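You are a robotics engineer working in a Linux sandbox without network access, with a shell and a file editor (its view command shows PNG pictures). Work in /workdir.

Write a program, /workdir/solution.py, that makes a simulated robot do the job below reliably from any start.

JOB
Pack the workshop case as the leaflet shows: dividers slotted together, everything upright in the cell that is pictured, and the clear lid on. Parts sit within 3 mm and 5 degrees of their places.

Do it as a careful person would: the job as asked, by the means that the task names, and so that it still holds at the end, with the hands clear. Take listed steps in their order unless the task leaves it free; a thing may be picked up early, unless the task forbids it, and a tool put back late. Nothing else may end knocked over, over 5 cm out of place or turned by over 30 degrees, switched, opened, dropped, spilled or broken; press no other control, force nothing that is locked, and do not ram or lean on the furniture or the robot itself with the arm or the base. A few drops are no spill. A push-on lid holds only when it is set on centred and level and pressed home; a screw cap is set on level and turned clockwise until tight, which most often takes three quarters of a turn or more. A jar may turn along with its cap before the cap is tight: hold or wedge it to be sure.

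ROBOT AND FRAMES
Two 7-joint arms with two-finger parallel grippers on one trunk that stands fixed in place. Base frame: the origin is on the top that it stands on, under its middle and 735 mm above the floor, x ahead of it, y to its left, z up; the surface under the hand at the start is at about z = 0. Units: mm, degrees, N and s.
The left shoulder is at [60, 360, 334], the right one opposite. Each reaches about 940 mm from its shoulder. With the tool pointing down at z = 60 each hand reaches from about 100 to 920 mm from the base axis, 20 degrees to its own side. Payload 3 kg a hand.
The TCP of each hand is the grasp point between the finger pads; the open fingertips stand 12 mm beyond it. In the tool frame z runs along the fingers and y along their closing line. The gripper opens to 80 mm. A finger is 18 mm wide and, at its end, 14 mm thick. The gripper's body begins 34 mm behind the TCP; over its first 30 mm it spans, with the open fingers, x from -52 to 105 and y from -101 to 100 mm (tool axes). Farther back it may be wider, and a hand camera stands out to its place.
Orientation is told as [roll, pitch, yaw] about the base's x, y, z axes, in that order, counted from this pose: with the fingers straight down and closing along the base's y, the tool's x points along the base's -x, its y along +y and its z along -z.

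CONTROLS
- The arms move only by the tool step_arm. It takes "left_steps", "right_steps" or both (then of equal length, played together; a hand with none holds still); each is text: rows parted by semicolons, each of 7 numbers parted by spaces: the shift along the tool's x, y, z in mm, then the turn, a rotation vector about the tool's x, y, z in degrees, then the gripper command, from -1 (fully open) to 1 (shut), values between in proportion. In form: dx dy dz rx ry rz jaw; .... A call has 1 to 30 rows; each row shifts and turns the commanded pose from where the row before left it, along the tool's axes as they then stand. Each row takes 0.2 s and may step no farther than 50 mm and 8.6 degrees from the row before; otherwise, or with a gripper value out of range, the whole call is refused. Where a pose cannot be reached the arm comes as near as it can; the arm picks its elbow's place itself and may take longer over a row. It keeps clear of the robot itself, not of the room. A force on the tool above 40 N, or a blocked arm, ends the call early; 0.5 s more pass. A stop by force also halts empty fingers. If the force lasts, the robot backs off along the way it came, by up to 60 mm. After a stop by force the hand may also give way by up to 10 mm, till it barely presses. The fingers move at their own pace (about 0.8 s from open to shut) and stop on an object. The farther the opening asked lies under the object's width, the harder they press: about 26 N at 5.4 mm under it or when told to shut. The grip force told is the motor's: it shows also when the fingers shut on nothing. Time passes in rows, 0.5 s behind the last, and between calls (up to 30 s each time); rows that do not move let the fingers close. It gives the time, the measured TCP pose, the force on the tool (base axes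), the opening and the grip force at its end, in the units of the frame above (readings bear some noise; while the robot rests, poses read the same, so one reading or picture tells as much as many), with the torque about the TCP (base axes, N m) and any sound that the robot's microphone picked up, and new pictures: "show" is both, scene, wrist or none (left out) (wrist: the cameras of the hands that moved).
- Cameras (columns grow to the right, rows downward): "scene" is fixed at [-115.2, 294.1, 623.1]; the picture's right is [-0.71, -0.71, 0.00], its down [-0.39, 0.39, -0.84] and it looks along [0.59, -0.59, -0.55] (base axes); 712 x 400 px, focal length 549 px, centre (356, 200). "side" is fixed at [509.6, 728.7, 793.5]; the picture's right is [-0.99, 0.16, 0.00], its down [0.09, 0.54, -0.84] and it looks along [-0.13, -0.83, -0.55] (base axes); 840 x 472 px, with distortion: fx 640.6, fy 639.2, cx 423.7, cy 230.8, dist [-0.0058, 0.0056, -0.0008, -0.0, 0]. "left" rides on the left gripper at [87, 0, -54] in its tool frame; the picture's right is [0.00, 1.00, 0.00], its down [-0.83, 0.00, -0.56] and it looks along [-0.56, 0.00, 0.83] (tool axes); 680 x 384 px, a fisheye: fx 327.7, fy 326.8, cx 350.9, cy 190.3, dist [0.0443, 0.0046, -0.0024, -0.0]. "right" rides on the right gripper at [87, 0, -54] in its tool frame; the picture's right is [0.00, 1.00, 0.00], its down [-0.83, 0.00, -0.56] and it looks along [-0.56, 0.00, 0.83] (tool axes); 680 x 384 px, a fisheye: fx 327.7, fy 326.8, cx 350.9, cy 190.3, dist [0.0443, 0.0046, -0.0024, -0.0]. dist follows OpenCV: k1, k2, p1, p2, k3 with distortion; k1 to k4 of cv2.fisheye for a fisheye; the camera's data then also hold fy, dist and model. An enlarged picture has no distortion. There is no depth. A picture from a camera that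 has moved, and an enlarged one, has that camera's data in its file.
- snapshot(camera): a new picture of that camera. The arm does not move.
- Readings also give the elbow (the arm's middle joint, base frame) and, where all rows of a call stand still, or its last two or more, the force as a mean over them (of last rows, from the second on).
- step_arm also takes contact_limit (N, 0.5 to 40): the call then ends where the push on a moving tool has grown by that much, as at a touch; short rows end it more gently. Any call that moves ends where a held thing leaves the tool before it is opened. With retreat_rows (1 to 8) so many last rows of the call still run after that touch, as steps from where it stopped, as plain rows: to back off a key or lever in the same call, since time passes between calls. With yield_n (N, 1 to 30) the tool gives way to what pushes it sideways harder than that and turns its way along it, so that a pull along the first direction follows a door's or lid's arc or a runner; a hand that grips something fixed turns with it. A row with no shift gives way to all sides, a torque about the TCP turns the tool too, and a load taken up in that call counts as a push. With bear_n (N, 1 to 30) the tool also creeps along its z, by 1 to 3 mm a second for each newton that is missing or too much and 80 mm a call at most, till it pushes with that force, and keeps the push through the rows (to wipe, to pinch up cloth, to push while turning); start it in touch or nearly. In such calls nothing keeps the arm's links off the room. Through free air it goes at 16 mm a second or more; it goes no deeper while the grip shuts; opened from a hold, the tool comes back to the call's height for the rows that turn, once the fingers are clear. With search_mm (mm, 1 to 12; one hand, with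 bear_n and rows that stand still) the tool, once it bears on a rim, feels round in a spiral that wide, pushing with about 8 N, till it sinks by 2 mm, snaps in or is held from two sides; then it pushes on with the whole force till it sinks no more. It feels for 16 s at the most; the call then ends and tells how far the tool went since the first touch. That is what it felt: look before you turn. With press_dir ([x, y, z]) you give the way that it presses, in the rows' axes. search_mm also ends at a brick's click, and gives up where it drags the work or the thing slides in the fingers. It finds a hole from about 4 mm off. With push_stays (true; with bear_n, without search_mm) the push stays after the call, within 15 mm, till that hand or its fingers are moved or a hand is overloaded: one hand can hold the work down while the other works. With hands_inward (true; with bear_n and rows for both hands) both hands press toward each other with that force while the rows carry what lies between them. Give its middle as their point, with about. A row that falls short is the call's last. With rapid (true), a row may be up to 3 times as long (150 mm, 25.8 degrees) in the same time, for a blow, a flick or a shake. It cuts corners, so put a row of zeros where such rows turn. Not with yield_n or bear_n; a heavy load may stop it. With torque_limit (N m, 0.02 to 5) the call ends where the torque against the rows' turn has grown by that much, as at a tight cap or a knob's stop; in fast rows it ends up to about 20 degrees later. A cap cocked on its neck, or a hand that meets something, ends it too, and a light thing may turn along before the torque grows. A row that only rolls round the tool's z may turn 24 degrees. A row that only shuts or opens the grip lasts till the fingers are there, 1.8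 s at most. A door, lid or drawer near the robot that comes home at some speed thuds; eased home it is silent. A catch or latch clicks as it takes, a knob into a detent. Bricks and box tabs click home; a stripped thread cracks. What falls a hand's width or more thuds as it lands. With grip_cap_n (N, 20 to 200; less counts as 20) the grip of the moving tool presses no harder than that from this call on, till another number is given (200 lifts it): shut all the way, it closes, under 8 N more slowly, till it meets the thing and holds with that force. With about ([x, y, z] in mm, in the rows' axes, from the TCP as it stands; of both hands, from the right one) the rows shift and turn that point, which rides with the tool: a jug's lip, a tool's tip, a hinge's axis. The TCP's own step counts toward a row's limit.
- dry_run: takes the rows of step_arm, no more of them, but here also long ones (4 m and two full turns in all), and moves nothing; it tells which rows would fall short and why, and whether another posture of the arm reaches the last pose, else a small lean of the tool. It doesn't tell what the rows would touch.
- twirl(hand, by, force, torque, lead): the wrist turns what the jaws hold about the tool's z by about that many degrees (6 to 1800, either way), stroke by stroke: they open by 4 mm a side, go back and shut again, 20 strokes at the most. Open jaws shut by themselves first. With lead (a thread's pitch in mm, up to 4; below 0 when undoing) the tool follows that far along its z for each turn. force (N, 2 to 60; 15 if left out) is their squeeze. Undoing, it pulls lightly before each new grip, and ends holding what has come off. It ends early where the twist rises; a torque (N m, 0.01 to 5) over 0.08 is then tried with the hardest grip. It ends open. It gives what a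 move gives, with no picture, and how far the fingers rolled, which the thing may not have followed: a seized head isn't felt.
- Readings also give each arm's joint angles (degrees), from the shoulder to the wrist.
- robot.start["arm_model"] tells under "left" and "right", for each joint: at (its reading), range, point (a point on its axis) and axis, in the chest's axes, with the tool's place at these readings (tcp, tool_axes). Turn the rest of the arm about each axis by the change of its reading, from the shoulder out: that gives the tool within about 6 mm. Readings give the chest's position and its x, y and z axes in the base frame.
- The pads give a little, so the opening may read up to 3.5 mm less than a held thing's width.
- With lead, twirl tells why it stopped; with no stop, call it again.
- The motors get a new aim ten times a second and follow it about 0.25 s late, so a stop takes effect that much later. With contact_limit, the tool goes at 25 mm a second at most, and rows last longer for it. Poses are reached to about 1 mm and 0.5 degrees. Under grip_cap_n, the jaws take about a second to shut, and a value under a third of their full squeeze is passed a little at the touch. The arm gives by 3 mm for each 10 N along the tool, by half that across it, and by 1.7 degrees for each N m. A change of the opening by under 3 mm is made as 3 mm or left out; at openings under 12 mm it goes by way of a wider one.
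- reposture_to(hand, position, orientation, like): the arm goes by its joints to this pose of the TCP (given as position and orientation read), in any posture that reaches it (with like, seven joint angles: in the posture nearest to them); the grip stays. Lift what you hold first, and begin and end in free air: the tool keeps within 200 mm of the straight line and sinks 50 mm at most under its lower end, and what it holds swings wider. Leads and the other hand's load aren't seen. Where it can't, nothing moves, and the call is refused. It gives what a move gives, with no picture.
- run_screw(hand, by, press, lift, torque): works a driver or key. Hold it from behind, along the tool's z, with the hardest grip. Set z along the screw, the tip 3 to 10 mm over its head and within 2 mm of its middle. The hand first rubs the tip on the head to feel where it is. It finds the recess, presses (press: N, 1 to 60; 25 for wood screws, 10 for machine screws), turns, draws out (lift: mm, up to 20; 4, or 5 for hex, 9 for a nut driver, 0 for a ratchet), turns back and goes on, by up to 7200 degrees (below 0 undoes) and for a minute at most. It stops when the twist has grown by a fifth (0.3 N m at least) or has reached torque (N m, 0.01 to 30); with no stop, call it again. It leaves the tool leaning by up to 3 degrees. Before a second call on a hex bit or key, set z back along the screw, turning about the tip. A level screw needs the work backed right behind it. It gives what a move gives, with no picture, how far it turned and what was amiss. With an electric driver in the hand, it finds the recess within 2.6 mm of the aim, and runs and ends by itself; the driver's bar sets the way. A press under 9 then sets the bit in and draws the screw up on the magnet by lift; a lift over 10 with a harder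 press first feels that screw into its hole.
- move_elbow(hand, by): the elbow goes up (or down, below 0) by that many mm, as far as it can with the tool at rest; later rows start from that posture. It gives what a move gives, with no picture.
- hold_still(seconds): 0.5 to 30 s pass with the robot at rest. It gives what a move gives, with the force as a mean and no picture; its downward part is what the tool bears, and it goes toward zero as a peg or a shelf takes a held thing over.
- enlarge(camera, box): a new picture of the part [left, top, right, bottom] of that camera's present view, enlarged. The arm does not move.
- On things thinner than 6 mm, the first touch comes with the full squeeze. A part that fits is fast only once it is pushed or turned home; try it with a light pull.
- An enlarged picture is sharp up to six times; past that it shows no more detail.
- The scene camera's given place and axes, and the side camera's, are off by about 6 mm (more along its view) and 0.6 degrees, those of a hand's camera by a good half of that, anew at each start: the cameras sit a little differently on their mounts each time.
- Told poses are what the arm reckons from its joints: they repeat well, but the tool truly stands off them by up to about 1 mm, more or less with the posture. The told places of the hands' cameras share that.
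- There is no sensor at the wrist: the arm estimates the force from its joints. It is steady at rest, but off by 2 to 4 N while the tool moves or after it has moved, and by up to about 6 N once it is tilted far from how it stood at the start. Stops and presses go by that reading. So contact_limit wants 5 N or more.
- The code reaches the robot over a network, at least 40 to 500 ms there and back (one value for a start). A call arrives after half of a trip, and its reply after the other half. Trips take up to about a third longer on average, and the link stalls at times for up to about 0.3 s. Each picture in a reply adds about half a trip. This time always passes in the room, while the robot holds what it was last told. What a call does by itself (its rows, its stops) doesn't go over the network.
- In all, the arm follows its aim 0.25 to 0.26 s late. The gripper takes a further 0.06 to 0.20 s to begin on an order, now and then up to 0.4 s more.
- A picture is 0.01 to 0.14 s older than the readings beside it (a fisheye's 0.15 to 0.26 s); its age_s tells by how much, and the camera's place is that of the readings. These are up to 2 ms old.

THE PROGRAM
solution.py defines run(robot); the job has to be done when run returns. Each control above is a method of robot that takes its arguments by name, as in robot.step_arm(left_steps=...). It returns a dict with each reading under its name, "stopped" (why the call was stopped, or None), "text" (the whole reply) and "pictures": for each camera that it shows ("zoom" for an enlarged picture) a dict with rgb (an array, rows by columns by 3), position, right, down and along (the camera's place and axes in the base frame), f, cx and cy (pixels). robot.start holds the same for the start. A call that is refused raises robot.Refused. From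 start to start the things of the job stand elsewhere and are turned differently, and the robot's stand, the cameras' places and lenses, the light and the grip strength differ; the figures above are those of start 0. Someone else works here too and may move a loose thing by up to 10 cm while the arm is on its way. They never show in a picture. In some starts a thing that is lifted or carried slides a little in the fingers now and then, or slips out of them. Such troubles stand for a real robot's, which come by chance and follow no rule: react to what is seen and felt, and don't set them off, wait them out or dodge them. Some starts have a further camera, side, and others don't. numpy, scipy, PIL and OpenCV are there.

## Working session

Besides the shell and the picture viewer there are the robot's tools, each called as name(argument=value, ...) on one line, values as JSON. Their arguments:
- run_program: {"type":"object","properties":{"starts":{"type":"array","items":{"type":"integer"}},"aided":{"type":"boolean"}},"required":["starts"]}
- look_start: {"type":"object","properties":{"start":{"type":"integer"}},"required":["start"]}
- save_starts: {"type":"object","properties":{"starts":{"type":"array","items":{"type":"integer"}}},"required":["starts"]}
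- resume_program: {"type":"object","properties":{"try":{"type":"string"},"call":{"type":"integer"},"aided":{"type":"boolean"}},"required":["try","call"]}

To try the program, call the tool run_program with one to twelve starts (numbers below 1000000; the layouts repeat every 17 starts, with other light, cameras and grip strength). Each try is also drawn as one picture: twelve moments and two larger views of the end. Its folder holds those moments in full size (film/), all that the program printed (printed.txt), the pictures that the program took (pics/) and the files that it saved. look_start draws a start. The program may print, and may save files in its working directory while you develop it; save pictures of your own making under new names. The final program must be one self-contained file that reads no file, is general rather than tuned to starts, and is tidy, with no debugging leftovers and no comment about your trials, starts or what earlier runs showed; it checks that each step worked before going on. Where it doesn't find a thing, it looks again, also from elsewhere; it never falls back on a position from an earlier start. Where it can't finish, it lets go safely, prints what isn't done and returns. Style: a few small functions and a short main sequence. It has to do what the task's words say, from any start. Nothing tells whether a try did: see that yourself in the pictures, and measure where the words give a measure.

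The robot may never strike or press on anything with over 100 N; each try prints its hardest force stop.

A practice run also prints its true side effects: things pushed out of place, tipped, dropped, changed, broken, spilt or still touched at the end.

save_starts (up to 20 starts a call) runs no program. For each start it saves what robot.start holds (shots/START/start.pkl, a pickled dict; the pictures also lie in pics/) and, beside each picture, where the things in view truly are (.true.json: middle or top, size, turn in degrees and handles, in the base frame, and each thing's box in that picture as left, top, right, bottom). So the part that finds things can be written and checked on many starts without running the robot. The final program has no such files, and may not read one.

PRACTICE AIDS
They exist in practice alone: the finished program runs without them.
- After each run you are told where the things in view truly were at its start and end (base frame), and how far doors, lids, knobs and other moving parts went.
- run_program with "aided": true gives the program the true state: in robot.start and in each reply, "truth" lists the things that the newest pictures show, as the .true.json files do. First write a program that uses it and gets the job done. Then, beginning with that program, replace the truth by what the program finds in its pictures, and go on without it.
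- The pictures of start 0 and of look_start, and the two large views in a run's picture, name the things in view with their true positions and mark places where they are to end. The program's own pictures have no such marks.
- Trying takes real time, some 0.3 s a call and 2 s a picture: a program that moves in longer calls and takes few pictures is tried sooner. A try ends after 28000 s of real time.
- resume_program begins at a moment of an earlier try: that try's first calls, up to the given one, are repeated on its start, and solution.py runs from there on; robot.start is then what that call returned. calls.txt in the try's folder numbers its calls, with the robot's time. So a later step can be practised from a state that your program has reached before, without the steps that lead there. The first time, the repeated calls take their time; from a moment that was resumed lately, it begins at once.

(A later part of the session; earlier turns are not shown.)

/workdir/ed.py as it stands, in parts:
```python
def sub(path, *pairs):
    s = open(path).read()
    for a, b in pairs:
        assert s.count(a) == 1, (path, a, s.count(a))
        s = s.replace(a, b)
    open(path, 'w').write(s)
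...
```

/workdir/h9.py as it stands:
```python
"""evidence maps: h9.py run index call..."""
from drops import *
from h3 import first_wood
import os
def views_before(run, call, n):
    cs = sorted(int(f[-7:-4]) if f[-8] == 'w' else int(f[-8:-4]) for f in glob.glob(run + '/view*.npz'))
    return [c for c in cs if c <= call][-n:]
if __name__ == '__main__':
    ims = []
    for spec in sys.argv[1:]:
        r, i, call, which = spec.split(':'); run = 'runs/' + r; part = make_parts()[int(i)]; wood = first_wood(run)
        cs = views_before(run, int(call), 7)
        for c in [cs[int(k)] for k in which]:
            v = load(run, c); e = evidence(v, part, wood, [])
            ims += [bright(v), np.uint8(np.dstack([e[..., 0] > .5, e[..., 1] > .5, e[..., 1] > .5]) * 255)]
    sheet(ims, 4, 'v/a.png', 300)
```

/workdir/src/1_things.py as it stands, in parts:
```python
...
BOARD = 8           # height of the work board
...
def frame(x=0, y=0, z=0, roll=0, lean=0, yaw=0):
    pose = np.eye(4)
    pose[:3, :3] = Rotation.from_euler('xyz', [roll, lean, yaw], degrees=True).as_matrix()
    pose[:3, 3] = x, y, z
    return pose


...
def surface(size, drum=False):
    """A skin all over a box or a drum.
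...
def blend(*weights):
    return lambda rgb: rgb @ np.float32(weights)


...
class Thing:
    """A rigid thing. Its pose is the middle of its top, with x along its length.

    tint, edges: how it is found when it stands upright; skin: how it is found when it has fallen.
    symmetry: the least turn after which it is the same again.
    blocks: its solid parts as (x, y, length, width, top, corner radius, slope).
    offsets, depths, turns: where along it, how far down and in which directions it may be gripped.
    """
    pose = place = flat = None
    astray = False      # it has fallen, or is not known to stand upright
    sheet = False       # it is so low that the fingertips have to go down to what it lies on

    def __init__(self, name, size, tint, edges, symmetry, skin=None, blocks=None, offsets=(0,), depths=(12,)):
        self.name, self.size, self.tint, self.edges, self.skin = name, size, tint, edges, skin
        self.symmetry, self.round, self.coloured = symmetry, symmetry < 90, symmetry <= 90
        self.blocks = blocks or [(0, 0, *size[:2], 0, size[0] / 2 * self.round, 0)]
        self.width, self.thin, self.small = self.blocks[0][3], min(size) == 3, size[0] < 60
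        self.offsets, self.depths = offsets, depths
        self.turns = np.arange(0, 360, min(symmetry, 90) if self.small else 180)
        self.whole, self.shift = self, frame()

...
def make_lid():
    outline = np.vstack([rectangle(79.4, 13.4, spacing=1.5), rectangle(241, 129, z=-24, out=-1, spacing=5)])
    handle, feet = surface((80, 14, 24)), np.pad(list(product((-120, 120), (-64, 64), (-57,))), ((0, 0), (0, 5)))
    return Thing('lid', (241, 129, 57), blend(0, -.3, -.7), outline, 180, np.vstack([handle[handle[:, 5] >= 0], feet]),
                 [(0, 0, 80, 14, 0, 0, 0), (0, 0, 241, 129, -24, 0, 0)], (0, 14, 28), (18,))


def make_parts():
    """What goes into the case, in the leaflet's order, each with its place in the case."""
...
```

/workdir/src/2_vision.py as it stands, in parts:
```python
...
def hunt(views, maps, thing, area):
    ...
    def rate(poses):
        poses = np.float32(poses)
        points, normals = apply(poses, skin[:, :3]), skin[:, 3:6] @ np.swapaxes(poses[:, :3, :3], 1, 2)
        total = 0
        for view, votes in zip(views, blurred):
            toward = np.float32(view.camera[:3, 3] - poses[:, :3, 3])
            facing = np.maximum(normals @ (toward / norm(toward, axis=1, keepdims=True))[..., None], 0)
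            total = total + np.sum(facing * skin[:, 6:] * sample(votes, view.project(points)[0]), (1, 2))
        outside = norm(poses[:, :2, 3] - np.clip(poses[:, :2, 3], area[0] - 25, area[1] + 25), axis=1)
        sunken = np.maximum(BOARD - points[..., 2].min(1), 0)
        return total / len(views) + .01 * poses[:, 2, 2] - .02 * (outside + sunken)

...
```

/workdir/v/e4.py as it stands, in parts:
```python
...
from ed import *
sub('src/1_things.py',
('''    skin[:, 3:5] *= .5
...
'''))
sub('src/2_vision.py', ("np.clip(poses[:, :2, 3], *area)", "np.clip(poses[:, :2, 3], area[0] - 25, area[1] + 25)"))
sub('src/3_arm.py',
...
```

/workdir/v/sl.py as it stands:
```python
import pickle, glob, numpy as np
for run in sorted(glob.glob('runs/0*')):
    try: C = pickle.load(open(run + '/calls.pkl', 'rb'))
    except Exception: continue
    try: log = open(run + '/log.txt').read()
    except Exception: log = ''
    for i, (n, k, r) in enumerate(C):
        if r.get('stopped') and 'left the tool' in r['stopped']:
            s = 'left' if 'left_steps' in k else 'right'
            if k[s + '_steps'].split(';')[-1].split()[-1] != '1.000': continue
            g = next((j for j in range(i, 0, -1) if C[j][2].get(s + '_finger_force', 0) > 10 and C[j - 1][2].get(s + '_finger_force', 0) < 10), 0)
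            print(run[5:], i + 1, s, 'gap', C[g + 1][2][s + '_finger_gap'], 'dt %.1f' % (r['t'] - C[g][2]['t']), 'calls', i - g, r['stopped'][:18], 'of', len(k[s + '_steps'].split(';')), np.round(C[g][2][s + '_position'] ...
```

```bash
cd /workdir && sed -n 1,330p src/5_job.py
```

```text
# ---------------------------------------------------------------- what is where

def apart(thing, a, b):
    """How far the thing lies from itself in the two poses: sideways and in height."""
    gaps = apply(a, thing.corners()) - apply(b, thing.corners())
    sideways = norm((a - b)[:2, 3]) if thing.round else norm(gaps[:, :2], axis=1).max()
    return sideways, np.abs(gaps[:, 2]).max()


def find(views, thing, others=(), slack=STANDING, lifts=(0,)):
    """Find the thing anywhere over the board, standing on it or lifted by so much; None if it is not there."""
    pose, score = max((search(views, thing, (350, -370), (210, 320), BOARD + thing.size[2] + lift, None, others)
                       for lift in lifts), key=itemgetter(1))
    view = min(views, key=lambda v: norm(v.camera[:2, 3] - pose[:2, 3]) - 1000 * v.share(thing, pose))
    pose, support = fit(view, thing, pose, slack)
    return pose if score + support > .7 and score > .25 else None


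def refind(view, thing, span, slack=STANDING, lifts=(0,)):
    """Measure the thing within span of where it is expected; None if it is not there."""
    pose, support = fit(view, thing, thing.pose, slack)
    if support < .8:
        *middle, top, _, _, yaw = figures(thing.pose)
        yaws = yaw + min(3, 180 / norm(thing.size[:2])) * np.arange(-span // 4, span // 4 + 1)
        start, score = max((search([view], thing, middle, span, top + lift, [yaw] if thing.round else yaws)
                            for lift in lifts), key=itemgetter(1))
        if score > .35:
            pose, support = max((pose, support), fit(view, thing, start, slack), key=itemgetter(1))
    return pose if support > .4 else None


class Scene:
    held = None

    def __init__(self):
        self.case, self.parts, self.leaflet, self.room = make_case(), make_parts(), make_leaflet(), make_room()
        self.lid, self.packed, self.area, self.wood = self.parts[-1], [], None, None

    def obstacles(self, *but):
        return [thing for thing in (self.room, self.leaflet, self.case, *self.parts)
                if thing.pose is not None and thing not in (self.held, *but)]

    def loose(self):
        return [part for part in self.parts if part not in (self.held, *self.packed)]

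    def locate(self, thing, pose):
        """Note where a thing is. The case has its front toward the robot, and takes its contents along."""
        if pose is None:
            raise Trouble(f'the {thing.name} is not where it was looked for')
        if thing is self.case:
            pose = pose if pose[0, 1] > 0 else pose @ frame(yaw=180)
            for part in self.packed:
                part.pose = pose @ inv(thing.pose) @ part.pose
        thing.pose = pose

    def take_stock(self, view):
        """Note how far the things are spread at the start, where the dividers' racks are, and the wood's colour."""
        corners = np.vstack([apply(part.pose, part.corners()) for part in self.parts])[:, :2]
        self.area = np.array([corners.min(0), corners.max(0)])
        self.room.blocks += [(*(part.pose @ frame(end * part.size[0]))[:2, 3], 16, 18, BOARD + 8, 0, 0)
                             for part in self.parts if part.thin for end in (-.32, .32)]
        rim = view.project(apply(self.case.pose, rectangle(227, 115)[:, :3]))[0]
        self.wood = np.median(sample(view.rgb, rim[None])[0], axis=0)

    def lookalikes(self, part):
        """Boxes round what could be mistaken for the part."""
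        def colour(thing):
            return thing.tint if thing.coloured else thing.thin

        boxes = [other.box(other.pose) for other in self.parts if other is not part and colour(other) == colour(part)]
        boxes.append((self.leaflet.pose @ frame(-12, lean=20) @ frame(z=150), (0, 900, 300)))
        for side in (-1, 1) if part.thin else ():
            boxes += [(self.case.pose @ frame(y=side * 57.5), (233, 5, 0)),
                      (self.case.pose @ frame(side * 113.5), (5, 121, 0))]
        return [(pose, np.add(size, 4)) for pose, size in boxes]

    def greys(self, part):
        """Boxes round what looks grey or white behind the part: the top all round the board, and the clear lid."""
        middle, size = self.area.mean(0), np.ptp(self.area, axis=0) + 30
        boxes = [(frame(*middle + size * way, BOARD), (*size, 1)) for way in product((-1, 0, 1), repeat=2) if any(way)]
        return boxes + [(self.lid.pose @ frame(z=-40), (241, 129, 33))] * (part is not self.lid)

    def hunt_for(self, part, views):
        """Find a part that has gone astray, whichever side of it is up."""
        maps = [evidence(view, part, self.wood, self.lookalikes(part), self.greys(part)) for view in views]
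        pose, score, side = max(((*hunt(views, maps, side, self.area), side) for side in (part, part.flat) if side),
                                key=itemgetter(1))
        x, y, z, roll, lean, yaw = figures(pose)
        doubt = 12 if part is self.lid else 7
        if abs(roll) < doubt and abs(lean) < (2 if part.thin else doubt):
            pose = frame(x, y, z if z > BOARD + side.size[2] + 2.5 else BOARD + side.size[2], yaw=yaw)
        note('hunt', part.name, figures(pose), score, side is part, tr(part, pose))
        self.locate(part, pose @ inv(side.shift) if score > .25 else None)

    def case_seen(self, view):
        """The case and its contents as one thing, without the edges that are hidden in this view."""
        case, edges, coloured = copy(self.case), [self.case.edges], [False] * len(self.case.edges)
        for part in self.packed:
            own = part.edges[part.edges[:, 4] != 0] if part.thin else part.edges
            pose = inv(self.case.pose) @ part.pose
            edges.append(np.c_[apply(pose, own[:, :3]), own[:, 3:] @ pose[:3, :3].T].round(2))
            coloured += [not part.thin] * len(own)
        boxes = [part.box(raised(part.pose, -1)) for part in self.packed if not part.thin]
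        clear = view.past(boxes, apply(case.pose, np.vstack(edges)[:, :3]))
        case.edges, case.coloured = np.vstack(edges)[clear], np.array(coloured)[clear]
        case.pose = frame(*case.pose[:2, 3], BOARD + case.size[2], yaw=figures(case.pose)[5])
        case.tint = brightness if boxes else WOOD
        return case

    def settle(self, part, pose, tolerance=3.3):
        """Note where a part that is let go has come to rest; if that is its place, it is packed."""
        self.locate(part, pose)
        seat = self.case.pose @ part.place
        x, y, _, _, _, yaw = figures(inv(seat) @ pose)
        level_pose, turn = seat @ frame(x, y, yaw=yaw), (yaw + part.symmetry / 2) % part.symmetry - part.symmetry / 2
        note('result', np.array([x, y, turn, apart(part, pose, level_pose)[1]]))
        if np.hypot(x, y) < tolerance and (part.round or abs(turn) < 6) and apart(part, pose, level_pose)[1] < 6:
            part.pose = seat if part.thin else level_pose
            self.packed.append(part)

    def has_room(self, thing, pose, margin):
        """Whether the thing could stand there with this margin all round."""
        x, y = (np.linspace(-half, half, int(half)) for half in np.divide(thing.size[:2], 2) + margin)
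        ground = apply(pose, np.dstack(np.meshgrid(x, y, 0)).reshape(-1, 3))
        covers = (depth_inside(block, other.pose, ground)
                  for other in self.obstacles(thing.whole, *self.packed) for block in other.blocks)
        return not any(np.any((inside > -1) & (top > BOARD + 1)) for inside, top in covers)

    def free_spots(self, part):
        """Where on the board the part could stand with room around it, the nearest spots first."""
        low, high = self.area
        spots = sorted(product(*map(np.arange, low + 2, high, (12, 12))), key=lambda s: norm(s - part.pose[:2, 3]))
        for spot, yaw in product(spots, figures(self.case.pose)[5] + np.arange(0, part.symmetry, 90)):
            pose = frame(*spot, BOARD + part.size[2], yaw=yaw)
            corners = apply(pose, part.corners())[:, :2]
            if np.all((corners > low) & (corners < high)) and self.has_room(part, pose, 11 if part.whole.small else 3):
                yield pose


# ---------------------------------------------------------------- fitting parts in

def slot_in(arm, seat):
    """Set a divider on the rim beside its grooves, sweep it across them end by end, and press it home."""
    def goal(along, across, lift):
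        return seat @ frame(along, across, lift) @ inv(arm.grip)

    def height():
        return (inv(seat) @ arm.pose @ arm.grip)[2, 3]

    arm.go(goal(0, -4, CASE_DEPTH + 4))
    if not arm.move(goal(0, -4, CASE_DEPTH - 5), step=1, contact_limit=6):
        return False
    rim = height()
    note('rim', figures(inv(seat) @ arm.pose @ arm.grip))
    corners = [(1.2, -2.5), (1.2, 2.5), (-1.2, 2.5), (-1.2, -2.5)] * 2
    arm.move(*[goal(*corner, rim - 1 - (k + 1) // 2) for k, corner in enumerate(corners)],
             goal(0, 0, rim - 6), step=1)
    for _ in range(2):
        arm.move(goal(0, 0, rim - CASE_DEPTH - 4), step=2.5, contact_limit=8)
        stop = height()
        note('sunk', rim - stop)
        if rim - stop > CASE_DEPTH - 2.5:
            return True
        arm.move(*[goal(x, y / 2, stop - 1 - k / 2) for k, (x, y) in enumerate(corners)], goal(0, 0, stop), step=1)
    return False


def level(arm, case, place):
    """Press a divider that has swung in the fingers on the wall that runs along it, so that it is level again."""
    wall = place.copy()
    wall[:2, 3] = (0, 57.5) if arm.load.size[0] > 200 else (np.copysign(113.5, place[0, 3]), 0)
    wall = raised(case @ wall, CASE_DEPTH)
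    arm.go(raised(wall, 25) @ inv(arm.grip))
    if arm.move(raised(wall, -12) @ inv(arm.grip), step=2, contact_limit=26):
        x, y, _, _, _, yaw = figures(arm.pose @ arm.grip)
        arm.grip = inv(arm.pose) @ frame(x, y, wall[2, 3], yaw=yaw)
    arm.go(raised(arm.pose, 30))


def lower_in(arm, seat, drop):
    """Lower a part to its seat, or as near to it as the fingers get; wiggle it if it meets an edge."""
    for wiggle in (1.5, 0):
        arm.move(raised(seat, drop or -3) @ inv(arm.grip), step=3, contact_limit=6)
        note('left', figures(inv(seat) @ arm.pose @ arm.grip), drop)
        if (arm.pose @ arm.grip - seat)[2, 3] < drop + 3:
            return True
        if wiggle:
            corners = wiggle * np.array([(1, 1), (-1, 1), (-1, -1), (1, -1), (1, 1), (0, 0)])
            arm.move(*[frame(x, y, -1.5) @ arm.pose for x, y in corners], step=1)
    return False


# ---------------------------------------------------------------- the job

class Job(Scene):
    def __init__(self, robot):
        super().__init__()
        self.right = Arm(robot, 'right', (60, -360, 334), (-135, 135), frame(420, -540, 450), (420, -380, 230),
                         ((0, 16), (-55, 36), (55, 36)), frame(425, -130, 260, roll=70))
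        self.left = Arm(robot, 'left', (60, 360, 334), (-275, 55), frame(400, 250, 360, yaw=-90), (400, -150, 230),
                        ((-90, 4), (-180, 8), (-260, 28)), frame(425, -130, 260, roll=20, yaw=180))
        self.refused, self.surveys, self.setbacks = robot.Refused, 0, 0

    @property
    def holder(self):
        return next((arm for arm in (self.left, self.right) if arm.load), None)

    @property
    def held(self):
        return self.holder and self.holder.load.whole

    def use(self, arm):
        """Get the other arm out of the way."""
        other = self.left if arm is self.right else self.right
        if norm((other.pose - other.rest)[:3, 3]) > 10:
            other.travel(other.rest, self.obstacles())
            if other is self.left and abs(other.joints[2]) > 60:
                other.straighten()

    def prepare(self, arm):
        self.use(arm)
        if not arm.calibrated:
            self.calibrate(arm)

    def overview(self, ys=(-540, -370, -200)):
        """Pictures of the board from above, each time from a slightly different place."""
        self.use(self.right)
        x, shift = ((425, 0), (455, 35), (405, -35))[self.surveys % 3]
        views = []
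        for y in np.add(ys, shift):
            self.right.travel(frame(x, y, 310, lean=28) @ DOWN, self.obstacles())
            views.append(self.right.look(np.array([(110, y - 230, 40), (590, y + 230, 40)])))
        return views

    def survey(self):
        """Look the whole board over and note where everything is. Returns the views."""
        self.surveys += 1
        if not self.right.calibrated:
            self.locate(self.case, find(self.overview([-370]), self.case, (), ROUGHLY, (-6, 0, 6)))
            self.calibrate(self.right)
        views = self.overview()
        if self.leaflet.pose is None:
            self.leaflet.pose = search(views, self.leaflet, (550, -370), 80, 0, np.arange(-15, 15, .5))[0]
        self.locate(self.case, refind(views[1], self.case_seen(views[1]), 110))
        found = [self.case]
        for part in self.loose():
            pose = None if part.astray else find(views, part, found)
            part.astray = pose is None and self.area is not None
            if not part.astray:
                self.locate(part, pose)
                found.append(part)
        if self.area is None:
            self.take_stock(views[1])
        return views

    def look_round(self, part):
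        """Pictures of the part from four sides."""
        arm, views, middle = self.right, [], part.box(part.pose)[0][:3, 3]
        half = min(part.size[0] / 2, 80) + 30
        for dx, dy in ((0, -150), (-100, 0), (0, 150), (100, 0)):
            pose = frame(middle[0] + dx, middle[1] + dy, 270, lean=32 + dx / 7) @ DOWN @ frame(*-arm.eye[:3, 3])
            arm.travel(arm.nearest_clear(pose, self.obstacles()), self.obstacles())
            views.append(arm.look(middle + half * np.array(list(product((-1, 1), (-1, 1), (0,))))))
        return views

    def track_down(self, part):
        """Find out how a part lies that has gone astray: it may be in its place, or stand on the board."""
        self.hunt_for(part, self.survey())
        views = self.look_round(part)
        self.hunt_for(part, views)
        if part.symmetry == 360 and slant(part.pose) < 1:    # only its outline tells which way it faces
            part.pose = search(views, part, part.pose[:2, 3], 2, part.pose[2, 3])[0]
        x, y, top, _, _, yaw = figures(part.pose)
        standing = frame(x, y, BOARD + part.size[2], yaw=yaw)
        if slant(part.pose) < 1 and top < standing[2, 3] + 5 and self.has_room(part, standing, -3 * (not part.thin)):
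            part.pose, part.astray = standing, False
        elif part is not self.lid:    # the lid has to be pressed home
            self.settle(part, part.pose, tolerance=5)

    def find_case(self, arm):
        """Measure the case from close by; returns the view and how far the case has moved."""
        view, expected = arm.look(apply(self.case.pose, self.case.corners())), self.case.pose
        self.locate(self.case, refind(view, self.case_seen(view), 8))
        return view, apart(self.case, self.case.pose, expected)[0]

    def calibrate(self, arm):
        """Work out how the hand's camera sits from how it sees the case from three sides."""
        seen = []
        for yaw, lean in arm.outlooks:
            pose = frame(*self.case.pose[:3, 3], 0, lean, yaw) @ DOWN
            pose = pose @ frame(*-apply(arm.eye, np.array([[0, 0, 230 + 10 * self.setbacks]]))[0])
            arm.travel(arm.nearest_clear(pose, self.obstacles()), self.obstacles())
            view = arm.look(apply(self.case.pose, self.case.corners(15)))
            pose = refind(view, self.case_seen(view), 20, ROUGHLY, range(-12, 13, 3))
            if pose is None:
                raise Trouble('the case is not where it was')
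            seen.append((view.camera, inv(view.camera) @ pose))

        def misfit(x):
            case = frame(x[6], x[7], BOARD + self.case.size[2], yaw=x[8])
            errors = [figures(inv(case) @ camera @ frame(*x[:6]) @ pose) for camera, pose in seen]
            return np.r_[(errors / np.repeat((.4, .1), 3)).ravel(), x[:6] / np.repeat((4, .5), 3)]

        result = least_squares(misfit, np.r_[np.zeros(6), figures(pose)[[0, 1, 5]]])
        note('mount', result.x[:6], np.abs(result.fun).max())
        if np.abs(result.fun).max() > 5:
            raise Trouble('the views of the case do not agree')
        arm.mount, arm.calibrated = frame(*result.x[:6]), True

    def plan_draw(self):
        """The arm that can draw a case that stands too near outward, its first pose, and how far; or None."""
        shifts = range(int(CASE_DISTANCE - self.case.pose[0, 3]), 8, -2)
        shift = next((s for s in shifts if self.has_room(self.case, self.case.pose @ frame(y=s), 4)), 0)
        for arm, lean in product((self.right, self.left), range(0, 53, 4)) if shift else ():
            start = self.case.pose @ frame(y=38, yaw=90) @ grip_pose(lean, 0, 12)
            if not arm.load and arm.reaches(start) and headroom(start, 42, self.obstacles()) > 0:
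                return arm, start, shift

    def draw_case(self, arm, start, shift):
        """Draw the case outward with two fingers behind its far wall."""
        self.prepare(arm)
        arm.gap = 42
        arm.travel(raised(start, 40), self.obstacles())
        if self.find_case(arm)[1] > 4 or arm.move(start, step=5, contact_limit=7):
            raise Trouble('the fingers do not get into the case')
        arm.move(frame(*self.case.pose[:3, 1] * (8 + shift)) @ start, step=3)
        arm.go(frame(x=-6) @ arm.pose, frame(-6, 0, 40) @ arm.pose)
        self.locate(self.case, self.case.pose @ frame(y=shift))
```

```bash
cd /workdir && sed -n 331,610p src/5_job.py; cat src/9_debug.py; cat v/torture.py; cat h11.py
```

```text
        self.find_case(arm)

    def pick(self, part, plan):
        """Grip the part and lift it. One that stands upright is first measured from close by."""
        arm, twist = plan.arm, frame(yaw=plan.twist)
        self.prepare(arm)
        arm.gap = plan.gap
        arm.travel(backed(part.pose @ twist @ plan.grip, 50), self.obstacles())
        if not part.whole.astray:
            expected = part.pose
            self.locate(part, refind(arm.look(apply(part.pose, part.corners(12))), part, 12))
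            if apart(part, part.pose, expected)[0] > 5:
                raise Trouble(f'the {part.name} has been moved')
        arm.grasp(part, part.pose @ twist, plan.grip)
        arm.go(raised(arm.pose, 100 if part.whole.astray else 50))

    def hand_over(self, divider, give, take):
        """Pinch a divider that lies flat by its edges, and pass it to the other hand."""
        giver, taker = give.arm, take.arm
        self.prepare(taker)
        self.pick(divider.flat.at(divider.pose @ divider.flat.shift), give)
        giver.travel(giver.meeting @ inv(giver.grip), self.obstacles())
        pose, taker.gap = giver.pose @ giver.grip @ inv(divider.flat.shift), 24
        taker.travel(backed(pose @ take.grip, 50), self.obstacles())
        taker.grasp(divider, pose, take.grip)
        giver.load = None
        giver.set_gap(44)
        giver.go(giver.pose @ frame(z=-60))

    def sight(self, arm):
        """Measure how the held part sits in the fingers, and where the case is. Returns whether that worked."""
        part = copy(arm.load)
        outline = apply(arm.grip, part.corners(8))
        outline[:, 0] = np.maximum(outline[:, 0], -40)
        view = arm.look(apply(arm.pose, outline), at_load=True)
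        part.pose = arm.pose @ arm.grip
        pose = refind(view, part, 12, HELD if part.small else HELD_LEVEL, (0,) if part.thin else (0, -4, -8))
        if pose is not None:
            arm.grip = inv(arm.pose) @ pose
        if self.find_case(arm)[1] > 6:
            raise Trouble('the case has been moved')
        return pose is not None

    def put_in(self, arm, turn, drop):
        """Bring the held part over its place, aim it from two heights, and fit it in."""
        part = arm.load
        place = part.place @ turn
        entry = max(part.size[2] - place[2, 3], drop)

        def goal(lift):
            return raised(self.case.pose @ place, lift) @ inv(arm.grip)

        def fits(bias):
            for lift in (8, 4):
                if not self.sight(arm):
                    return False
                arm.go(goal(entry + lift))
            seat = self.case.pose @ place
            if part.thin:
                return slot_in(arm, seat @ frame(bias))
            drop = drop_heights(part, seat, inv(arm.grip), self.obstacles())
            return drop < entry + 4 and lower_in(arm, seat, drop)

        self.use(arm)
        arm.travel(goal(entry + 30), self.obstacles())
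        for bias in (0, 1, -1, 1.8, -1.8) if part.thin else (0, 0, 0):
            if part.thin and (bias or part.astray):
                level(arm, self.case.pose, place)
            arm.go(goal(entry + 30))
            if fits(bias):
                return self.let_go_in_case(arm)
            arm.go(raised(arm.pose, (goal(entry + 30) - arm.pose)[2, 3]))
        self.set_down(arm)
        raise Trouble(f'the {part.name} does not go in')

    def let_go_in_case(self, arm):
        """Let go of the part, the lid after a firm push, and see whether it lies in its place."""
        part = arm.load
        if part is self.lid:
            arm.move(*[raised(arm.pose, -9)] * 3, arm.pose, step=1.5)
        place = inv(self.case.pose) @ arm.pose @ arm.grip
        place = frame(*part.place[:3, 3], yaw=figures(place)[5])
        part.pose, part.astray = self.case.pose @ place, True
        arm.release()
        view = arm.look(apply(part.pose, part.corners())) if part is self.lid else self.find_case(arm)[0]
        part.pose = self.case.pose @ place
        self.settle(part, refind(view, part, 8, LOOSELY, range(0, 30, 7)))

    def plan(self, part, target=None, moved=None, to=None):
        """A grip that brings the part to the target, or else to its place, if one thing were moved or gone."""
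        obstacles, start = self.obstacles(part.whole, moved), part.pose
        if moved is part:
            start = to
        elif to is not None:
            obstacles.append(moved.at(to))
        arms = (self.left, self.right) if part.size[0] > 200 else (self.right, self.left)
        target = self.case.pose @ part.place if target is None else target
        return plan_grip(arms, part, start, target, obstacles, variety=4 * max(self.setbacks - 1, 0))

    def shifts(self, part):
        """Things that can be gripped, each with the spots from which the part is nearer to being packed."""
        movable = [thing for thing in self.loose() if not (thing.thin or thing.astray) and self.plan(thing, thing.pose)]
        movable.sort(key=lambda thing: norm((thing.pose - part.pose)[:2, 3]))
        for target, thing in product((None, part.pose), movable):
            if target is None if thing is part else self.plan(part, target, thing):
                yield thing, (spot for spot in self.free_spots(thing) if self.plan(part, target, thing, spot))
        for thing in movable:
            if thing is not part and norm((thing.pose - part.pose)[:2, 3]) < 150:
                yield thing, (spot for spot in self.free_spots(thing) if norm((spot - part.pose)[:2, 3]) > 200)

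    def make_way(self, part):
        """Shift the part to where it can be gripped better, or a thing that keeps the hand from it."""
        for thing, spots in self.shifts(part):
            for spot in spots:
                plan = self.plan(thing, spot)
                if plan:
                    self.pick(thing, plan)
                    return self.set_down(plan.arm, [spot])
        raise Trouble(f'no grip brings the {part.name} to its place')

    def set_down(self, arm, spots=()):
        """Set the held part down on the board, at one of these spots or else at the nearest free one."""
        part = arm.load
        for spot in chain(spots, self.free_spots(part)):
            if way := plan_release(arm, spot, self.obstacles()):
                part.pose = spot @ way[0]
                self.use(arm)
                arm.travel(raised(part.pose, 52) @ inv(arm.grip), self.obstacles())
                if arm.touch_down(part.pose @ inv(arm.grip)) > 20:
                    raise Trouble(f'something is in the way where the {part.name} was to stand')
                return arm.release()
        raise Trouble(f'there is no room to set the {part.name} down')

    def plan_rescue(self, part, ahead=True):
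        """How to set a fallen part down upright, or so that it can be righted next: stand-in, grip and spot."""
        def can_be_righted(pose):
            return self.plan_handover(part.at(pose)) if part.thin else self.plan_rescue(part.at(pose), False)

        for stand_in in stand_ins(part):
            upright = slant(stand_in.shift) < 45
            if (upright or ahead) and self.plan(stand_in, stand_in.pose):
                for spot in islice(self.free_spots(stand_in), 0, None, 1 if upright or part.thin else 5):
                    plan = self.plan(stand_in, spot)
                    if plan and (upright or can_be_righted(spot @ inv(stand_in.shift))):
                        return stand_in, plan, spot

    def plan_handover(self, divider):
        """Only on the board does the one notch of a short divider show for sure which edge is its top."""
        sure = divider.size[0] > 200 or divider.pose[2, 3] < BOARD + 8
        return sure and slant(divider.pose) > 50 and plan_handover(
            (self.left, self.right), divider, self.case.pose @ divider.place, self.obstacles(divider.whole))

    def pushes(self, part):
        """Heading, length and offset of pushes: first those after which a flat divider can be handed over,
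        at once or after another push sideways; then random ones."""
        if part.thin and slant(part.pose) > 50:
            x, y, _, _, _, yaw = figures(part.pose @ part.flat.shift)
            moves = product(range(10, 100, 10), range(-60, 61, 20), range(0, 360, 90))
            for length, aside, turn in sorted(moves, key=lambda move: move[0] + 4 * abs(move[1])):
                way = [frame(x, y, BOARD + 3, yaw=yaw + turn) @ frame(a * length, b * aside, yaw=-turn)
                       for a, b in ((.5, 0), (1, 0), (1, .5), (1, 1))]
                if (all(self.has_room(part.flat, pose, margin) for pose, margin in zip(way, (-5, -3, -3, -1)))
                        and self.plan_handover(part.at(way[-1] @ inv(part.flat.shift)))):
                    yield yaw + turn, length + 3, 0
        for heading in DICE.normal(np.degrees(np.arctan2(*-part.pose[1::-1, 2])), 70, 60):
            yield heading, 25, DICE.uniform(-.4, .4) * part.thin

    def nudge(self, part):
        """Push a part that cannot be gripped, near its top, with the side of the shut fingers."""
        skin = apply(part.pose, surface(part.box(part.pose)[1], part.round)[:, :3])
        level = max(skin[:, 2].max() - 12, skin[:, 2].min(), BOARD)
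        skin = skin[skin[:, 2] >= level]
        point = Thing(part.name, (1, 1, 1), None, None, 360, depths=(0,))
        point.whole, point.small, point.sheet, point.turns = part, False, True, np.arange(0, 360, 90)
        for heading, length, offset in self.pushes(part):
            aim = frame(*(skin.mean(0) + offset * part.size[0] * part.pose[:3, 0])[:2], level, yaw=heading)
            along, across, _ = apply(inv(aim), skin).T
            start = aim @ frame(along[np.abs(across) < 14].min(initial=0) - 19)
            if plan := self.plan(point.at(start), start @ frame(length + 5)):
                arm, plan.arm.gap = plan.arm, 0
                self.use(arm)
                arm.travel(raised(start @ plan.grip, 30), self.obstacles())
                if arm.touch_down(start @ plan.grip) < 3:
                    clear = raised(arm.pose, 1.3)
                    arm.move(clear, frame(*start[:3, 0] * (length + 5)) @ clear, step=3, contact_limit=10)
                return arm.go(raised(arm.pose, 50))
        raise Trouble(f'the {part.name} lies where the hands do not get at it')

    def rescue(self, part):
        """One step that brings a fallen part upright onto the board, or a divider upright into a hand."""
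        if DICE.random() < (self.setbacks - 2) / 10:    # the same grip would only fail again
            self.nudge(part)
        elif plan := part.thin and slant(part.pose) <= 50 and self.plan(part):
            self.pick(part, plan)
        elif plans := part.thin and self.plan_handover(part):
            self.hand_over(part, *plans)
        elif move := self.plan_rescue(part):
            stand_in, plan, spot = move
            self.pick(stand_in, plan)
            self.set_down(plan.arm, [spot])
        else:
            self.nudge(part)

    def advance(self, part):
        """One step that brings the part to its place, or at least nearer to it."""
        arm, draw = self.holder, self.plan_draw()
        if draw and self.setbacks < 4:
            self.draw_case(*draw)
        elif arm:
            if way := arm.load is part and plan_release(arm, self.case.pose @ part.place, self.obstacles()):
                self.put_in(arm, *way)
            else:
                self.set_down(arm)
        elif part.astray:
            self.track_down(part)
            if part.astray and part not in self.packed:
                self.rescue(part)
        elif plan := self.plan(part):
            self.pick(part, plan)
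        else:
            self.make_way(part)

    def withdraw(self):
        """Raise both hands clear; one that has lost its load opens first."""
        for arm in (self.left, self.right):
            if arm.load and not arm.holds():
                arm.load.whole.astray, arm.load = True, None
                arm.set_gap(20)
            arm.move(raised(arm.pose, max(140 - arm.pose[2, 3], 0)))

    def pack(self, part):
        """Pack this part, looking everything over anew after each setback. Returns whether it is packed."""
        self.setbacks, unsure = 0, self.area is None
        for _ in range(40):
            if part in self.packed or self.setbacks > 9:
                break
            try:
                if unsure:
                    self.withdraw()
                    self.survey()
                else:
                    self.advance(part)
                unsure = False
            except (Trouble, self.refused) as trouble:
                print(trouble)
                self.setbacks, unsure = self.setbacks + 1, True
        return part in self.packed

    def stand_clear(self):
        """Set down what is still held, if need be right under the hand, and bring both hands to rest."""
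        for attempt in range(3):
            try:
                self.withdraw()
                if (arm := self.holder) and attempt:
                    arm.touch_down(raised(arm.pose, BOARD + 16 - arm.pose[2, 3]))
                    arm.release()
                elif arm:
                    self.set_down(arm)
                self.use(self.left)
                return self.use(self.right)
            except (Trouble, self.refused) as trouble:
                print(trouble)


def run(robot):
    job = Job(robot)
    for part in job.parts:
        if not job.pack(part):
            break
    job.stand_clear()
    missing = [part.name for part in job.parts if part not in job.packed]
    print('Not packed: ' + ', '.join(missing) if missing else 'The case is packed and its lid is on.')


# DEBUG
import pickle, time, traceback
np.set_printoptions(precision=2, suppress=True, linewidth=220)
LOG = []; CALLS = []; TRUTH = {}; OUT = open('log.txt', 'w'); N = [0]; NOW = [0]; JOB = []
def say(*a): print(*a, file=OUT, flush=True)
def note(*a): say('   note', *[round(x, 1) if isinstance(x, float) else x for x in a])
TN = {'case': 'workshop case', 'lid': 'clear lid'}
def tr(thing, pose):
    w = TN.get(thing.name, thing.name).split()
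    c = [t for t in TRUTH.get('t', []) if w[0] in t['name'] and w[-1] in t['name']]
    if not c: return ''
    t = min(c, key=lambda t: norm(np.array(t['centre'][:2]) - pose[:2, 3]))
    return 'TRUE %s top %s yaw %s tilt %s' % (t['centre'][:2], t['foot_top_z'][1], t['yaw'], t['tilt'])
class Proxy:
    def __init__(s, r): s.r = r; s.start = r.start; s.Refused = r.Refused
    def __getattr__(s, n):
        def f(**k):
            r = getattr(s.r, n)(**k); N[0] += 1; CALLS.append((n, k, {a: b for a, b in r.items() if a != 'pictures'})); NOW[0] = r.get('t', NOW[0])
            if r.get('truth') and r.get('pictures'):
                t = r['truth']; TRUTH['t'] = t['things'] if isinstance(t, dict) else t
            if n == 'reposture_to' or (r.get('right_elbow') and r['right_elbow'][1] < -525 and n == 'step_arm'): say('   !elbow call', N[0], n, r['right_elbow'], r['right_joint angles'])
            if r.get('stopped'): say('   !stop call', N[0], r['stopped'][:230])
            for line in r.get('text', '').split('\n'):
                if any(w in line for w in ('sound', 'heard', 'microphone', 'click', 'thud', 'out of reach', 'short by', 'leant', 'struck', 'lean on')): say('   !text call', N[0], line[:190])
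            return r
        return f
_fit = fit
def fit(view, thing, pose, slack, window=3):
    p, s = _fit(view, thing, pose, slack, window); views = [view]
    LOG.append(dict(call=views[0].call, calls=[v.call for v in views], name=thing.name, camera=views[0].camera, start=pose, pose=p, slack=slack, support=s))
    if not QUIET[0]: say('   fit', views[0].call, thing.name, figures(p), 'd', figures(inv(pose) @ p), 'sup %.2f' % s, 'score %.2f' % SCORE[0], tr(thing, p))
    LOG[-1].update(score=SCORE[0], true=tr(thing, p), quiet=QUIET[0]); SCORE[0] = 0
    return p, s
_search = search
def search(views, thing, *a, **k):
    p, s = _search(views, thing, *a, **k)
    SCORE[0] = max(SCORE[0], s)
    return p, s
QUIET = [0]; SCORE = [0]
_look = Arm.look
def look(s, *a, **k):
    v = _look(s, *a, **k); v.call = N[0]; v.tool = s.pose
    np.savez_compressed('view%03d.npz' % N[0], rgb=np.uint8(v.rgb * 255 + .5), camera=v.camera, f=v.f, centre=v.centre, tool=s.pose, free=v.free)
    return v
Arm.look = look
def wrap(name, quiet=0):
    old = getattr(Job, name)
    def new(s, *a, **k):
        d = []
        for x in a:
            if isinstance(x, Thing): d.append(x.name)
            if isinstance(x, Arm): d.append('%s %s gap %.1f' % (x.side, x.load and x.load.name, x.opening))
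            if isinstance(x, Plan) and name == 'pick':
                g = x.grip; d.append('%s yaw %.0f lean %.0f off %s twist %s gap %s' % (x.arm.side, x.arm.heading(a[0].pose @ g), figures(g @ DOWN)[4], g[:3, 3], x.twist, x.gap))
        if name == 'put_in': d.append('yaw %.0f drop %.1f' % (a[0].heading(s.case.pose @ a[0].load.place @ a[1] @ inv(a[0].grip)), a[2]))
        if name != 'advance': say('%s [call %d t %.0f]' % (name, N[0], NOW[0]), *d)
        QUIET[0] += quiet
        try: r = old(s, *a, **k)
        except Trouble as t:
            if name in ('advance', 'survey'): say('   TROUBLE call', N[0], t)
            raise
        finally: QUIET[0] -= quiet
        if name == 'survey': say('    ', '; '.join('%s %s' % (p.name[:8], figures(p.pose)[[0, 1, 5]].round(1)) for p in [s.leaflet, s.case] + s.parts if p not in s.packed and not p.astray), 'ASTRAY', [p.name for p in s.loose() if p.astray])
        return r
    setattr(Job, name, new)
for n_ in ('calibrate', 'pick', 'put_in', 'set_down', 'make_way', 'advance', 'draw_case', 'track_down', 'rescue', 'hand_over', 'nudge'): wrap(n_)
wrap('survey', 1)
HUNTS = []; _hf = Scene.hunt_for
def hunt_for(s, part, views):
    HUNTS.append(dict(index=s.parts.index(part), calls=[v.call for v in views], boxes=s.lookalikes(part), greys=s.greys(part), wood=s.wood, area=s.area, truth=TRUTH.get('t'),
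                      poses=[p.pose for p in s.parts], case=s.case.pose, leaflet=s.leaflet.pose, blocks=s.room.blocks, packed=[s.parts.index(p) for p in s.packed]))
    try: _hf(s, part, views); HUNTS[-1]['pose'] = part.pose
    finally: pickle.dump(HUNTS, open('hunts.pkl', 'wb'))
Scene.hunt_for = hunt_for
_run = run
def run(robot):
    t0 = time.time()
    try: _run(Proxy(robot))
    except Exception: say(traceback.format_exc()); print('EXC', traceback.format_exc()[-200:])
    finally: pickle.dump(LOG, open('log.pkl', 'wb')); pickle.dump(CALLS, open('calls.pkl', 'wb')); say('END t', NOW[0], 'calls', N[0], 'real %.0f' % (time.time() - t0))

# TORTURE
RND = np.random.default_rng()
def drop_travel(arm, goal, obstacles, lo=0., hi=1.):
    got = []
    old = arm.go; arm.go = lambda *p: got.extend(p)
    _travel(arm, goal, obstacles); arm.go = old
    poses = arm.pose, *got
    rows = [row for a, b in zip(poses, poses[1:]) for row in rows_between(a, b, 1, 45)]
    k = int(RND.uniform(lo, hi) * len(rows)); jaw = 1 - (arm.load.width + 14) / 40
    rows = rows[:k] + [' '.join(r.split()[:6] + ['%.3f' % jaw]) for r in rows[k:k + 3]]
    say('DROP', arm.load.name, k, len(rows), len(poses))
    for f in range(0, len(rows), 30): arm.read(arm.robot.step_arm(**{arm.side + '_steps': ';'.join(rows[f:f + 30])}))
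    arm.set_gap(arm.load.width + 14); arm.set_gap(0)
    raise Trouble('dropped on purpose')
_travel = Arm.travel; ARMED = [None]; DONE = set()
def travel(arm, goal, obstacles, **k):
    if ARMED[0] is not None and arm.load is ARMED[0]:
        ARMED[0] = None
        drop_travel(arm, goal, obstacles, *SPAN)
    return _travel(arm, goal, obstacles, **k)
Arm.travel = travel
_put = Job.put_in
def put_in(s, arm, *a):
    i = s.parts.index(arm.load)
    if i not in DONE:
        DONE.add(i)
        if RND.random() < DROPS.get(i, 0): ARMED[0] = arm.load
    return _put(s, arm, *a)
Job.put_in = put_in
_pack = Job.pack
def pack(s, part):
    if s.parts.index(part) >= LAST: return False
    ok = _pack(s, part); say('PACKED' if ok else 'GAVE UP', part.name)
    return ok
Job.pack = pack
_wd = Job.withdraw
def withdraw(s):
    if s.setbacks > 4: s.setbacks = 99
    return _wd(s)
Job.withdraw = withdraw
"""hunts against truth: h11.py name-part [runglob]"""
from drops import *
from h3 import first_wood
from h9 import views_before
import re
def cases(word):
    for d in samples('030*'):
        if word in d['name'] and d['truth']['centre'][2] < 200:
            yield d['run'], d['name'], d['wide'], d['near'], d['truth']['centre'][:2], d['truth']['foot_top_z'][1], d['truth']['tilt']
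    for run in sorted(glob.glob('runs/03[5-9]*') + glob.glob('runs/0[4-9]*')):
        last = None; seen = set()
        try: lines = open(run + '/log.txt').read().split('\n')
        except Exception: continue
        for i, l in enumerate(lines):
            m = re.match(r'track_down \[call (\d+) t \d+\] (.*)', l)
            if m and word in m[2]:
                hs = [x for x in lines[i + 1:i + 12] if 'note hunt' in x][:2]
                if not hs: continue
                t = re.search(r'TRUE \[(.*), (.*)\] top (.*) yaw (.*) tilt (.*)', hs[0])
                if not t: continue
                key = (m[2], float(t[1]) // 25, float(t[2]) // 25, float(t[5]) // 10)
                if key in seen: continue
                seen.add(key)
                cs = [c for c in views_before(run, int(m[1]) + 30, 999) if c > int(m[1])][:7]
                yield run, m[2], cs[:3], cs[3:] if len(hs) > 1 else [], [float(t[1]), float(t[2])], float(t[3]), float(t[5])
def scene(run, name, call):
    s = Scene(); names = [p.name for p in s.parts]; part = s.parts[names.index(name)]
    L = pickle.load(open(run + '/log.pkl', 'rb')); k = [x['name'] for x in L].index('long divider')
    for p, x in zip(s.parts, L[k:k + 14]): p.pose = x['pose']
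    c = np.vstack([apply(p.pose, p.corners()) for p in s.parts])[:, :2]; s.area = np.array([c.min(0), c.max(0)])
    s.wood = first_wood(run); s.leaflet.pose = frame(s.lid.pose[0, 3] + 78, -370)
    for x in L:
        if x['call'] <= call and x['support'] > .5:
            if x['name'] == 'case': s.locate(s.case, x['pose'])
            elif x['name'] in names[4:]: s.parts[names.index(x['name'])].pose = x['pose']
    return s, part
if __name__ == '__main__':
    for run, name, wide, near, c, top, tilt in cases(sys.argv[1]):
        if len(sys.argv) > 2 and not re.search(sys.argv[2], run): continue
        j, part = scene(run, name, wide[0])
        s = '%s:%d %s true %s top %.0f tilt %.0f' % (run[5:], wide[0], name, np.int_(c), top, tilt)
        for cs in (wide, near):
            if not cs: continue
            views = [load(run, x) for x in cs]
            pose, score = hunt(views, [evidence(v, part, j.wood, j.lookalikes(part), j.greys(part)) for v in views], part, j.area)
            m = part.box(pose)[0][:3, 3]
            s += ' | d %s z %.0f slant %.0f sc %.2f' % ((m[:2] - c).round().astype(int), apply(pose, surface(part.box(pose)[1], part.round)[:, :3])[:, 2].max(), slant(pose), score)
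        print(re.sub(' +', ' ', s), flush=True)
```

```bash
cd /workdir && time python3 h11.py lid; python3 v/sl.py 2>&1 | tail -40
```

```text
030_start10:463 lid true [ 369 -372] top 130 tilt 36 | d [ 6 -7] z 95 slant 67 sc 1.07 | d [10 -3] z 86 slant 86 sc 0.95
041_start6:905 lid true [ 466 -370] top 65 tilt 0 | d [ 4 -1] z 65 slant 125 sc 0.80 | d [5 0] z 63 slant 132 sc 0.72
041_start6:931 lid true [ 468 -345] top 65 tilt 0 | d [ 2 -2] z 64 slant 120 sc 0.81 | d [-1 0] z 71 slant 5 sc 0.66
041_start6:1009 lid true [ 468 -396] top 65 tilt 0 | d [0 1] z 67 slant 115 sc 0.87 | d [-1 0] z 71 slant 5 sc 0.65
041_start6:1178 lid true [ 479 -374] top 65 tilt 0 | d [1 0] z 66 slant 1 sc 0.81 | d [0 0] z 71 slant 5 sc 0.64
041_start6:1204 lid true [ 484 -348] top 65 tilt 0 | d [-1 2] z 68 slant 3 sc 0.76 | d [-1 0] z 70 slant 4 sc 0.64
041_start6:1309 lid true [ 504 -353] top 65 tilt 0 | d [3 0] z 61 slant 127 sc 0.83 | d [0 1] z 70 slant 5 sc 0.59
041_start6:1417 lid true [ 521 -344] top 65 tilt 0 | d [-300 -105] z 92 slant 22 sc 0.30 | d [-327 -162] z 71 slant 2 sc 0.18
041_start7:890 lid true [ 467 -370] top 65 tilt 0 | d [ 3 -1] z 63 slant 130 sc 0.77 | d [-1 -1] z 70 slant 4 sc 0.66
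041_start7:989 lid true [ 449 -356] top 65 tilt 0 | d [ 5 -1] z 64 slant 133 sc 0.73 | d [-1 0] z 70 slant 4 sc 0.67
041_start7:1052 lid true [356 12] top 102 tilt 10 | d [ -32 -653] z 100 slant 24 sc 0.11 | d [ -70 -662] z 93 slant 19 sc 0.13
027_start1 352 right gap 0.0 dt 0.0 calls 0 stopped in row 1 ( of 9 [ 354. -542.   95.] [ 354. -542.   95.]
027_start11 250 right gap 49.5 dt 6.7 calls 3 stopped in row 16  of 17 [ 497. -629.   53.] [ 342. -455.  139.]
027_start7 211 right gap 49.6 dt 4.4 calls 3 stopped in row 9 ( of 9 [ 242. -550.   53.] [ 333. -397.  136.]
028_start1 89 left gap 14.0 dt 2.4 calls 2 stopped in row 2 ( of 2 [ 409. -362.   60.] [ 409. -361.  109.]
028_start11 33 right gap 2.5 dt 4.3 calls 3 stopped in row 5 ( of 9 [ 347. -155.   33.] [ 342. -256.  139.]
033_start1 53 left gap 2.6 dt 2.6 calls 2 stopped in row 2 ( of 2 [ 314. -198.   33.] [ 314. -198.   83.]
033_start1 95 left gap 2.6 dt 2.5 calls 2 stopped in row 3 ( of 3 [ 311. -197.   38.] [ 311. -195.  134.]
035_start10 402 right gap 49.5 dt 3.1 calls 3 stopped in row 4 ( of 8 [ 277. -211.   55.] [ 294. -249.  140.]
035_start10 562 right gap 49.5 dt 2.2 calls 2 stopped in row 2 ( of 2 [ 497. -626.   53.] [ 498. -626.  103.]
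036_start13 171 left gap 26.9 dt 2.1 calls 2 stopped in row 3 ( of 3 [ 386. -227.   21.] [ 386. -226.   84.]
039_start201 283 right gap 49.6 dt 2.4 calls 2 stopped in row 2 ( of 2 [ 492. -633.   52.] [ 492. -632.  102.]
039_start204 268 right gap 49.7 dt 5.9 calls 3 stopped in row 16  of 17 [ 485. -627.   53.] [ 340. -456.  140.]
039_start204 522 right gap 48.6 dt 2.8 calls 2 stopped in row 2 ( of 2 [ 315. -601.   37.] [ 315. -601.   86.]
041_start1 117 right gap 2.6 dt 3.9 calls 3 stopped in row 4 ( of 12 [420. -97.  34.] [ 413. -110.  139.]
041_start1 158 right gap 2.8 dt 2.6 calls 2 stopped in row 3 ( of 3 [419. -99.  34.] [419. -95. 130.]
041_start2 187 right gap 49.3 dt 3.6 calls 3 stopped in row 3 ( of 11 [ 476. -546.   54.] [ 455. -512.  140.]
041_start7 337 right gap 46.6 dt 2.2 calls 2 stopped in row 3 ( of 3 [ 384. -613.   42.] [ 384. -613.  142.]
041_start7 625 right gap 47.2 dt 2.3 calls 2 stopped in row 2 ( of 2 [ 409. -548.   37.] [ 408. -549.   87.]
041_start9 338 right gap 46.5 dt 2.4 calls 2 stopped in row 3 ( of 3 [ 380. -512.   52.] [ 380. -512.  152.]
real	1m6.065s
user	1m11.346s
sys	0m2.413s
```

```bash
cd /workdir && cp -r src src_v4 && cat > v/e5.py <<'EOF'
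import sys; sys.path.insert(0, '/workdir')
from ed import *
sub('src/1_things.py',
("""    sheet = False       # it is so low that the fingertips have to go down to what it lies on
""", """    sheet = False       # it is so low that the fingertips have to go down to what it lies on
    poise = .01         # how much it speaks for a pose that the right side is up
"""),
("""    handle, feet = surface((80, 14, 24)), np.pad(list(product((-120, 120), (-64, 64), (-57,))), ((0, 0), (0, 5)))
    return Thing('lid', (241, 129, 57), blend(0, -.3, -.7), outline, 180, np.vstack([handle[handle[:, 5] >= 0], feet]),
                 [(0, 0, 80, 14, 0, 0, 0), (0, 0, 241, 129, -24, 0, 0)], (0, 14, 28), (18,))
""", """    handle, feet = surface((80, 14, 24)), np.pad(list(product((-120, 120), (-64, 64), (-57,))), ((0, 0), (0, 5)))
    lid = Thing('lid', (241, 129, 57), blend(0, -.3, -.7), outline, 180, np.vstack([handle[handle[:, 5] >= 0], feet]),
                [(0, 0, 80, 14, 0, 0, 0), (0, 0, 241, 129, -24, 0, 0)], (0, 14, 28), (18,))
    lid.poise = .6
    return lid
"""))
sub('src/2_vision.py',
("return total / len(views) + .01 * poses[:, 2, 2] - .02 * (outside + sunken)",
 "return total / len(views) + thing.poise * (poses[:, 2, 2] - 1) - .02 * (outside + sunken)"))
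sub('src/5_job.py',
("""        doubt = 12 if part is self.lid else 7
        if abs(roll) < doubt and abs(lean) < (2 if part.thin else doubt):
            pose = frame(x, y, z if z > BOARD + side.size[2] + 2.5 else BOARD + side.size[2], yaw=yaw)
""", """        tilt, lift = (10, 10) if part is self.lid else (7, 2.5)    # as much as that is taken for none
        if abs(roll) < tilt and abs(lean) < (2 if part.thin else tilt):
            pose = frame(x, y, z if z > BOARD + side.size[2] + lift else BOARD + side.size[2], yaw=yaw)
"""),
("if score > .25 else None)", "if score > .2 else None)"))
EOF
python3 v/e5.py && ./mk.sh && time python3 h11.py lid
```

```text
1495 solution.py
030_start10:463 lid true [ 369 -372] top 130 tilt 36 | d [ 7 -6] z 94 slant 33 sc 0.89 | d [11 0] z 93 slant 33 sc 0.81
041_start6:905 lid true [ 466 -370] top 65 tilt 0 | d [ 1 -1] z 69 slant 3 sc 0.72 | d [-1 0] z 71 slant 5 sc 0.63
041_start6:931 lid true [ 468 -345] top 65 tilt 0 | d [0 0] z 68 slant 2 sc 0.78 | d [-1 0] z 71 slant 5 sc 0.65
041_start6:1009 lid true [ 468 -396] top 65 tilt 0 | d [1 0] z 66 slant 0 sc 0.78 | d [-1 0] z 71 slant 5 sc 0.64
041_start6:1178 lid true [ 479 -374] top 65 tilt 0 | d [1 0] z 66 slant 1 sc 0.80 | d [0 0] z 71 slant 5 sc 0.63
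041_start6:1204 lid true [ 484 -348] top 65 tilt 0 | d [0 0] z 66 slant 0 sc 0.75 | d [-1 0] z 70 slant 4 sc 0.63
041_start6:1309 lid true [ 504 -353] top 65 tilt 0 | d [0 0] z 67 slant 2 sc 0.75 | d [0 0] z 70 slant 5 sc 0.58
041_start6:1417 lid true [ 521 -344] top 65 tilt 0 | d [-300 -92] z 92 slant 22 sc 0.24 | d [-328 -147] z 67 slant 0 sc 0.17
041_start7:890 lid true [ 467 -370] top 65 tilt 0 | d [ 0 -1] z 70 slant 4 sc 0.70 | d [-1 -1] z 70 slant 4 sc 0.65
041_start7:989 lid true [ 449 -356] top 65 tilt 0 | d [1 0] z 71 slant 5 sc 0.67 | d [-1 0] z 71 slant 4 sc 0.66
041_start7:1052 lid true [356 12] top 102 tilt 10 | d [ -73 -659] z 83 slant 14 sc 0.06 | d [ -71 -671] z 80 slant 9 sc 0.08
real	0m57.722s
user	1m2.430s
sys	0m2.402s
```

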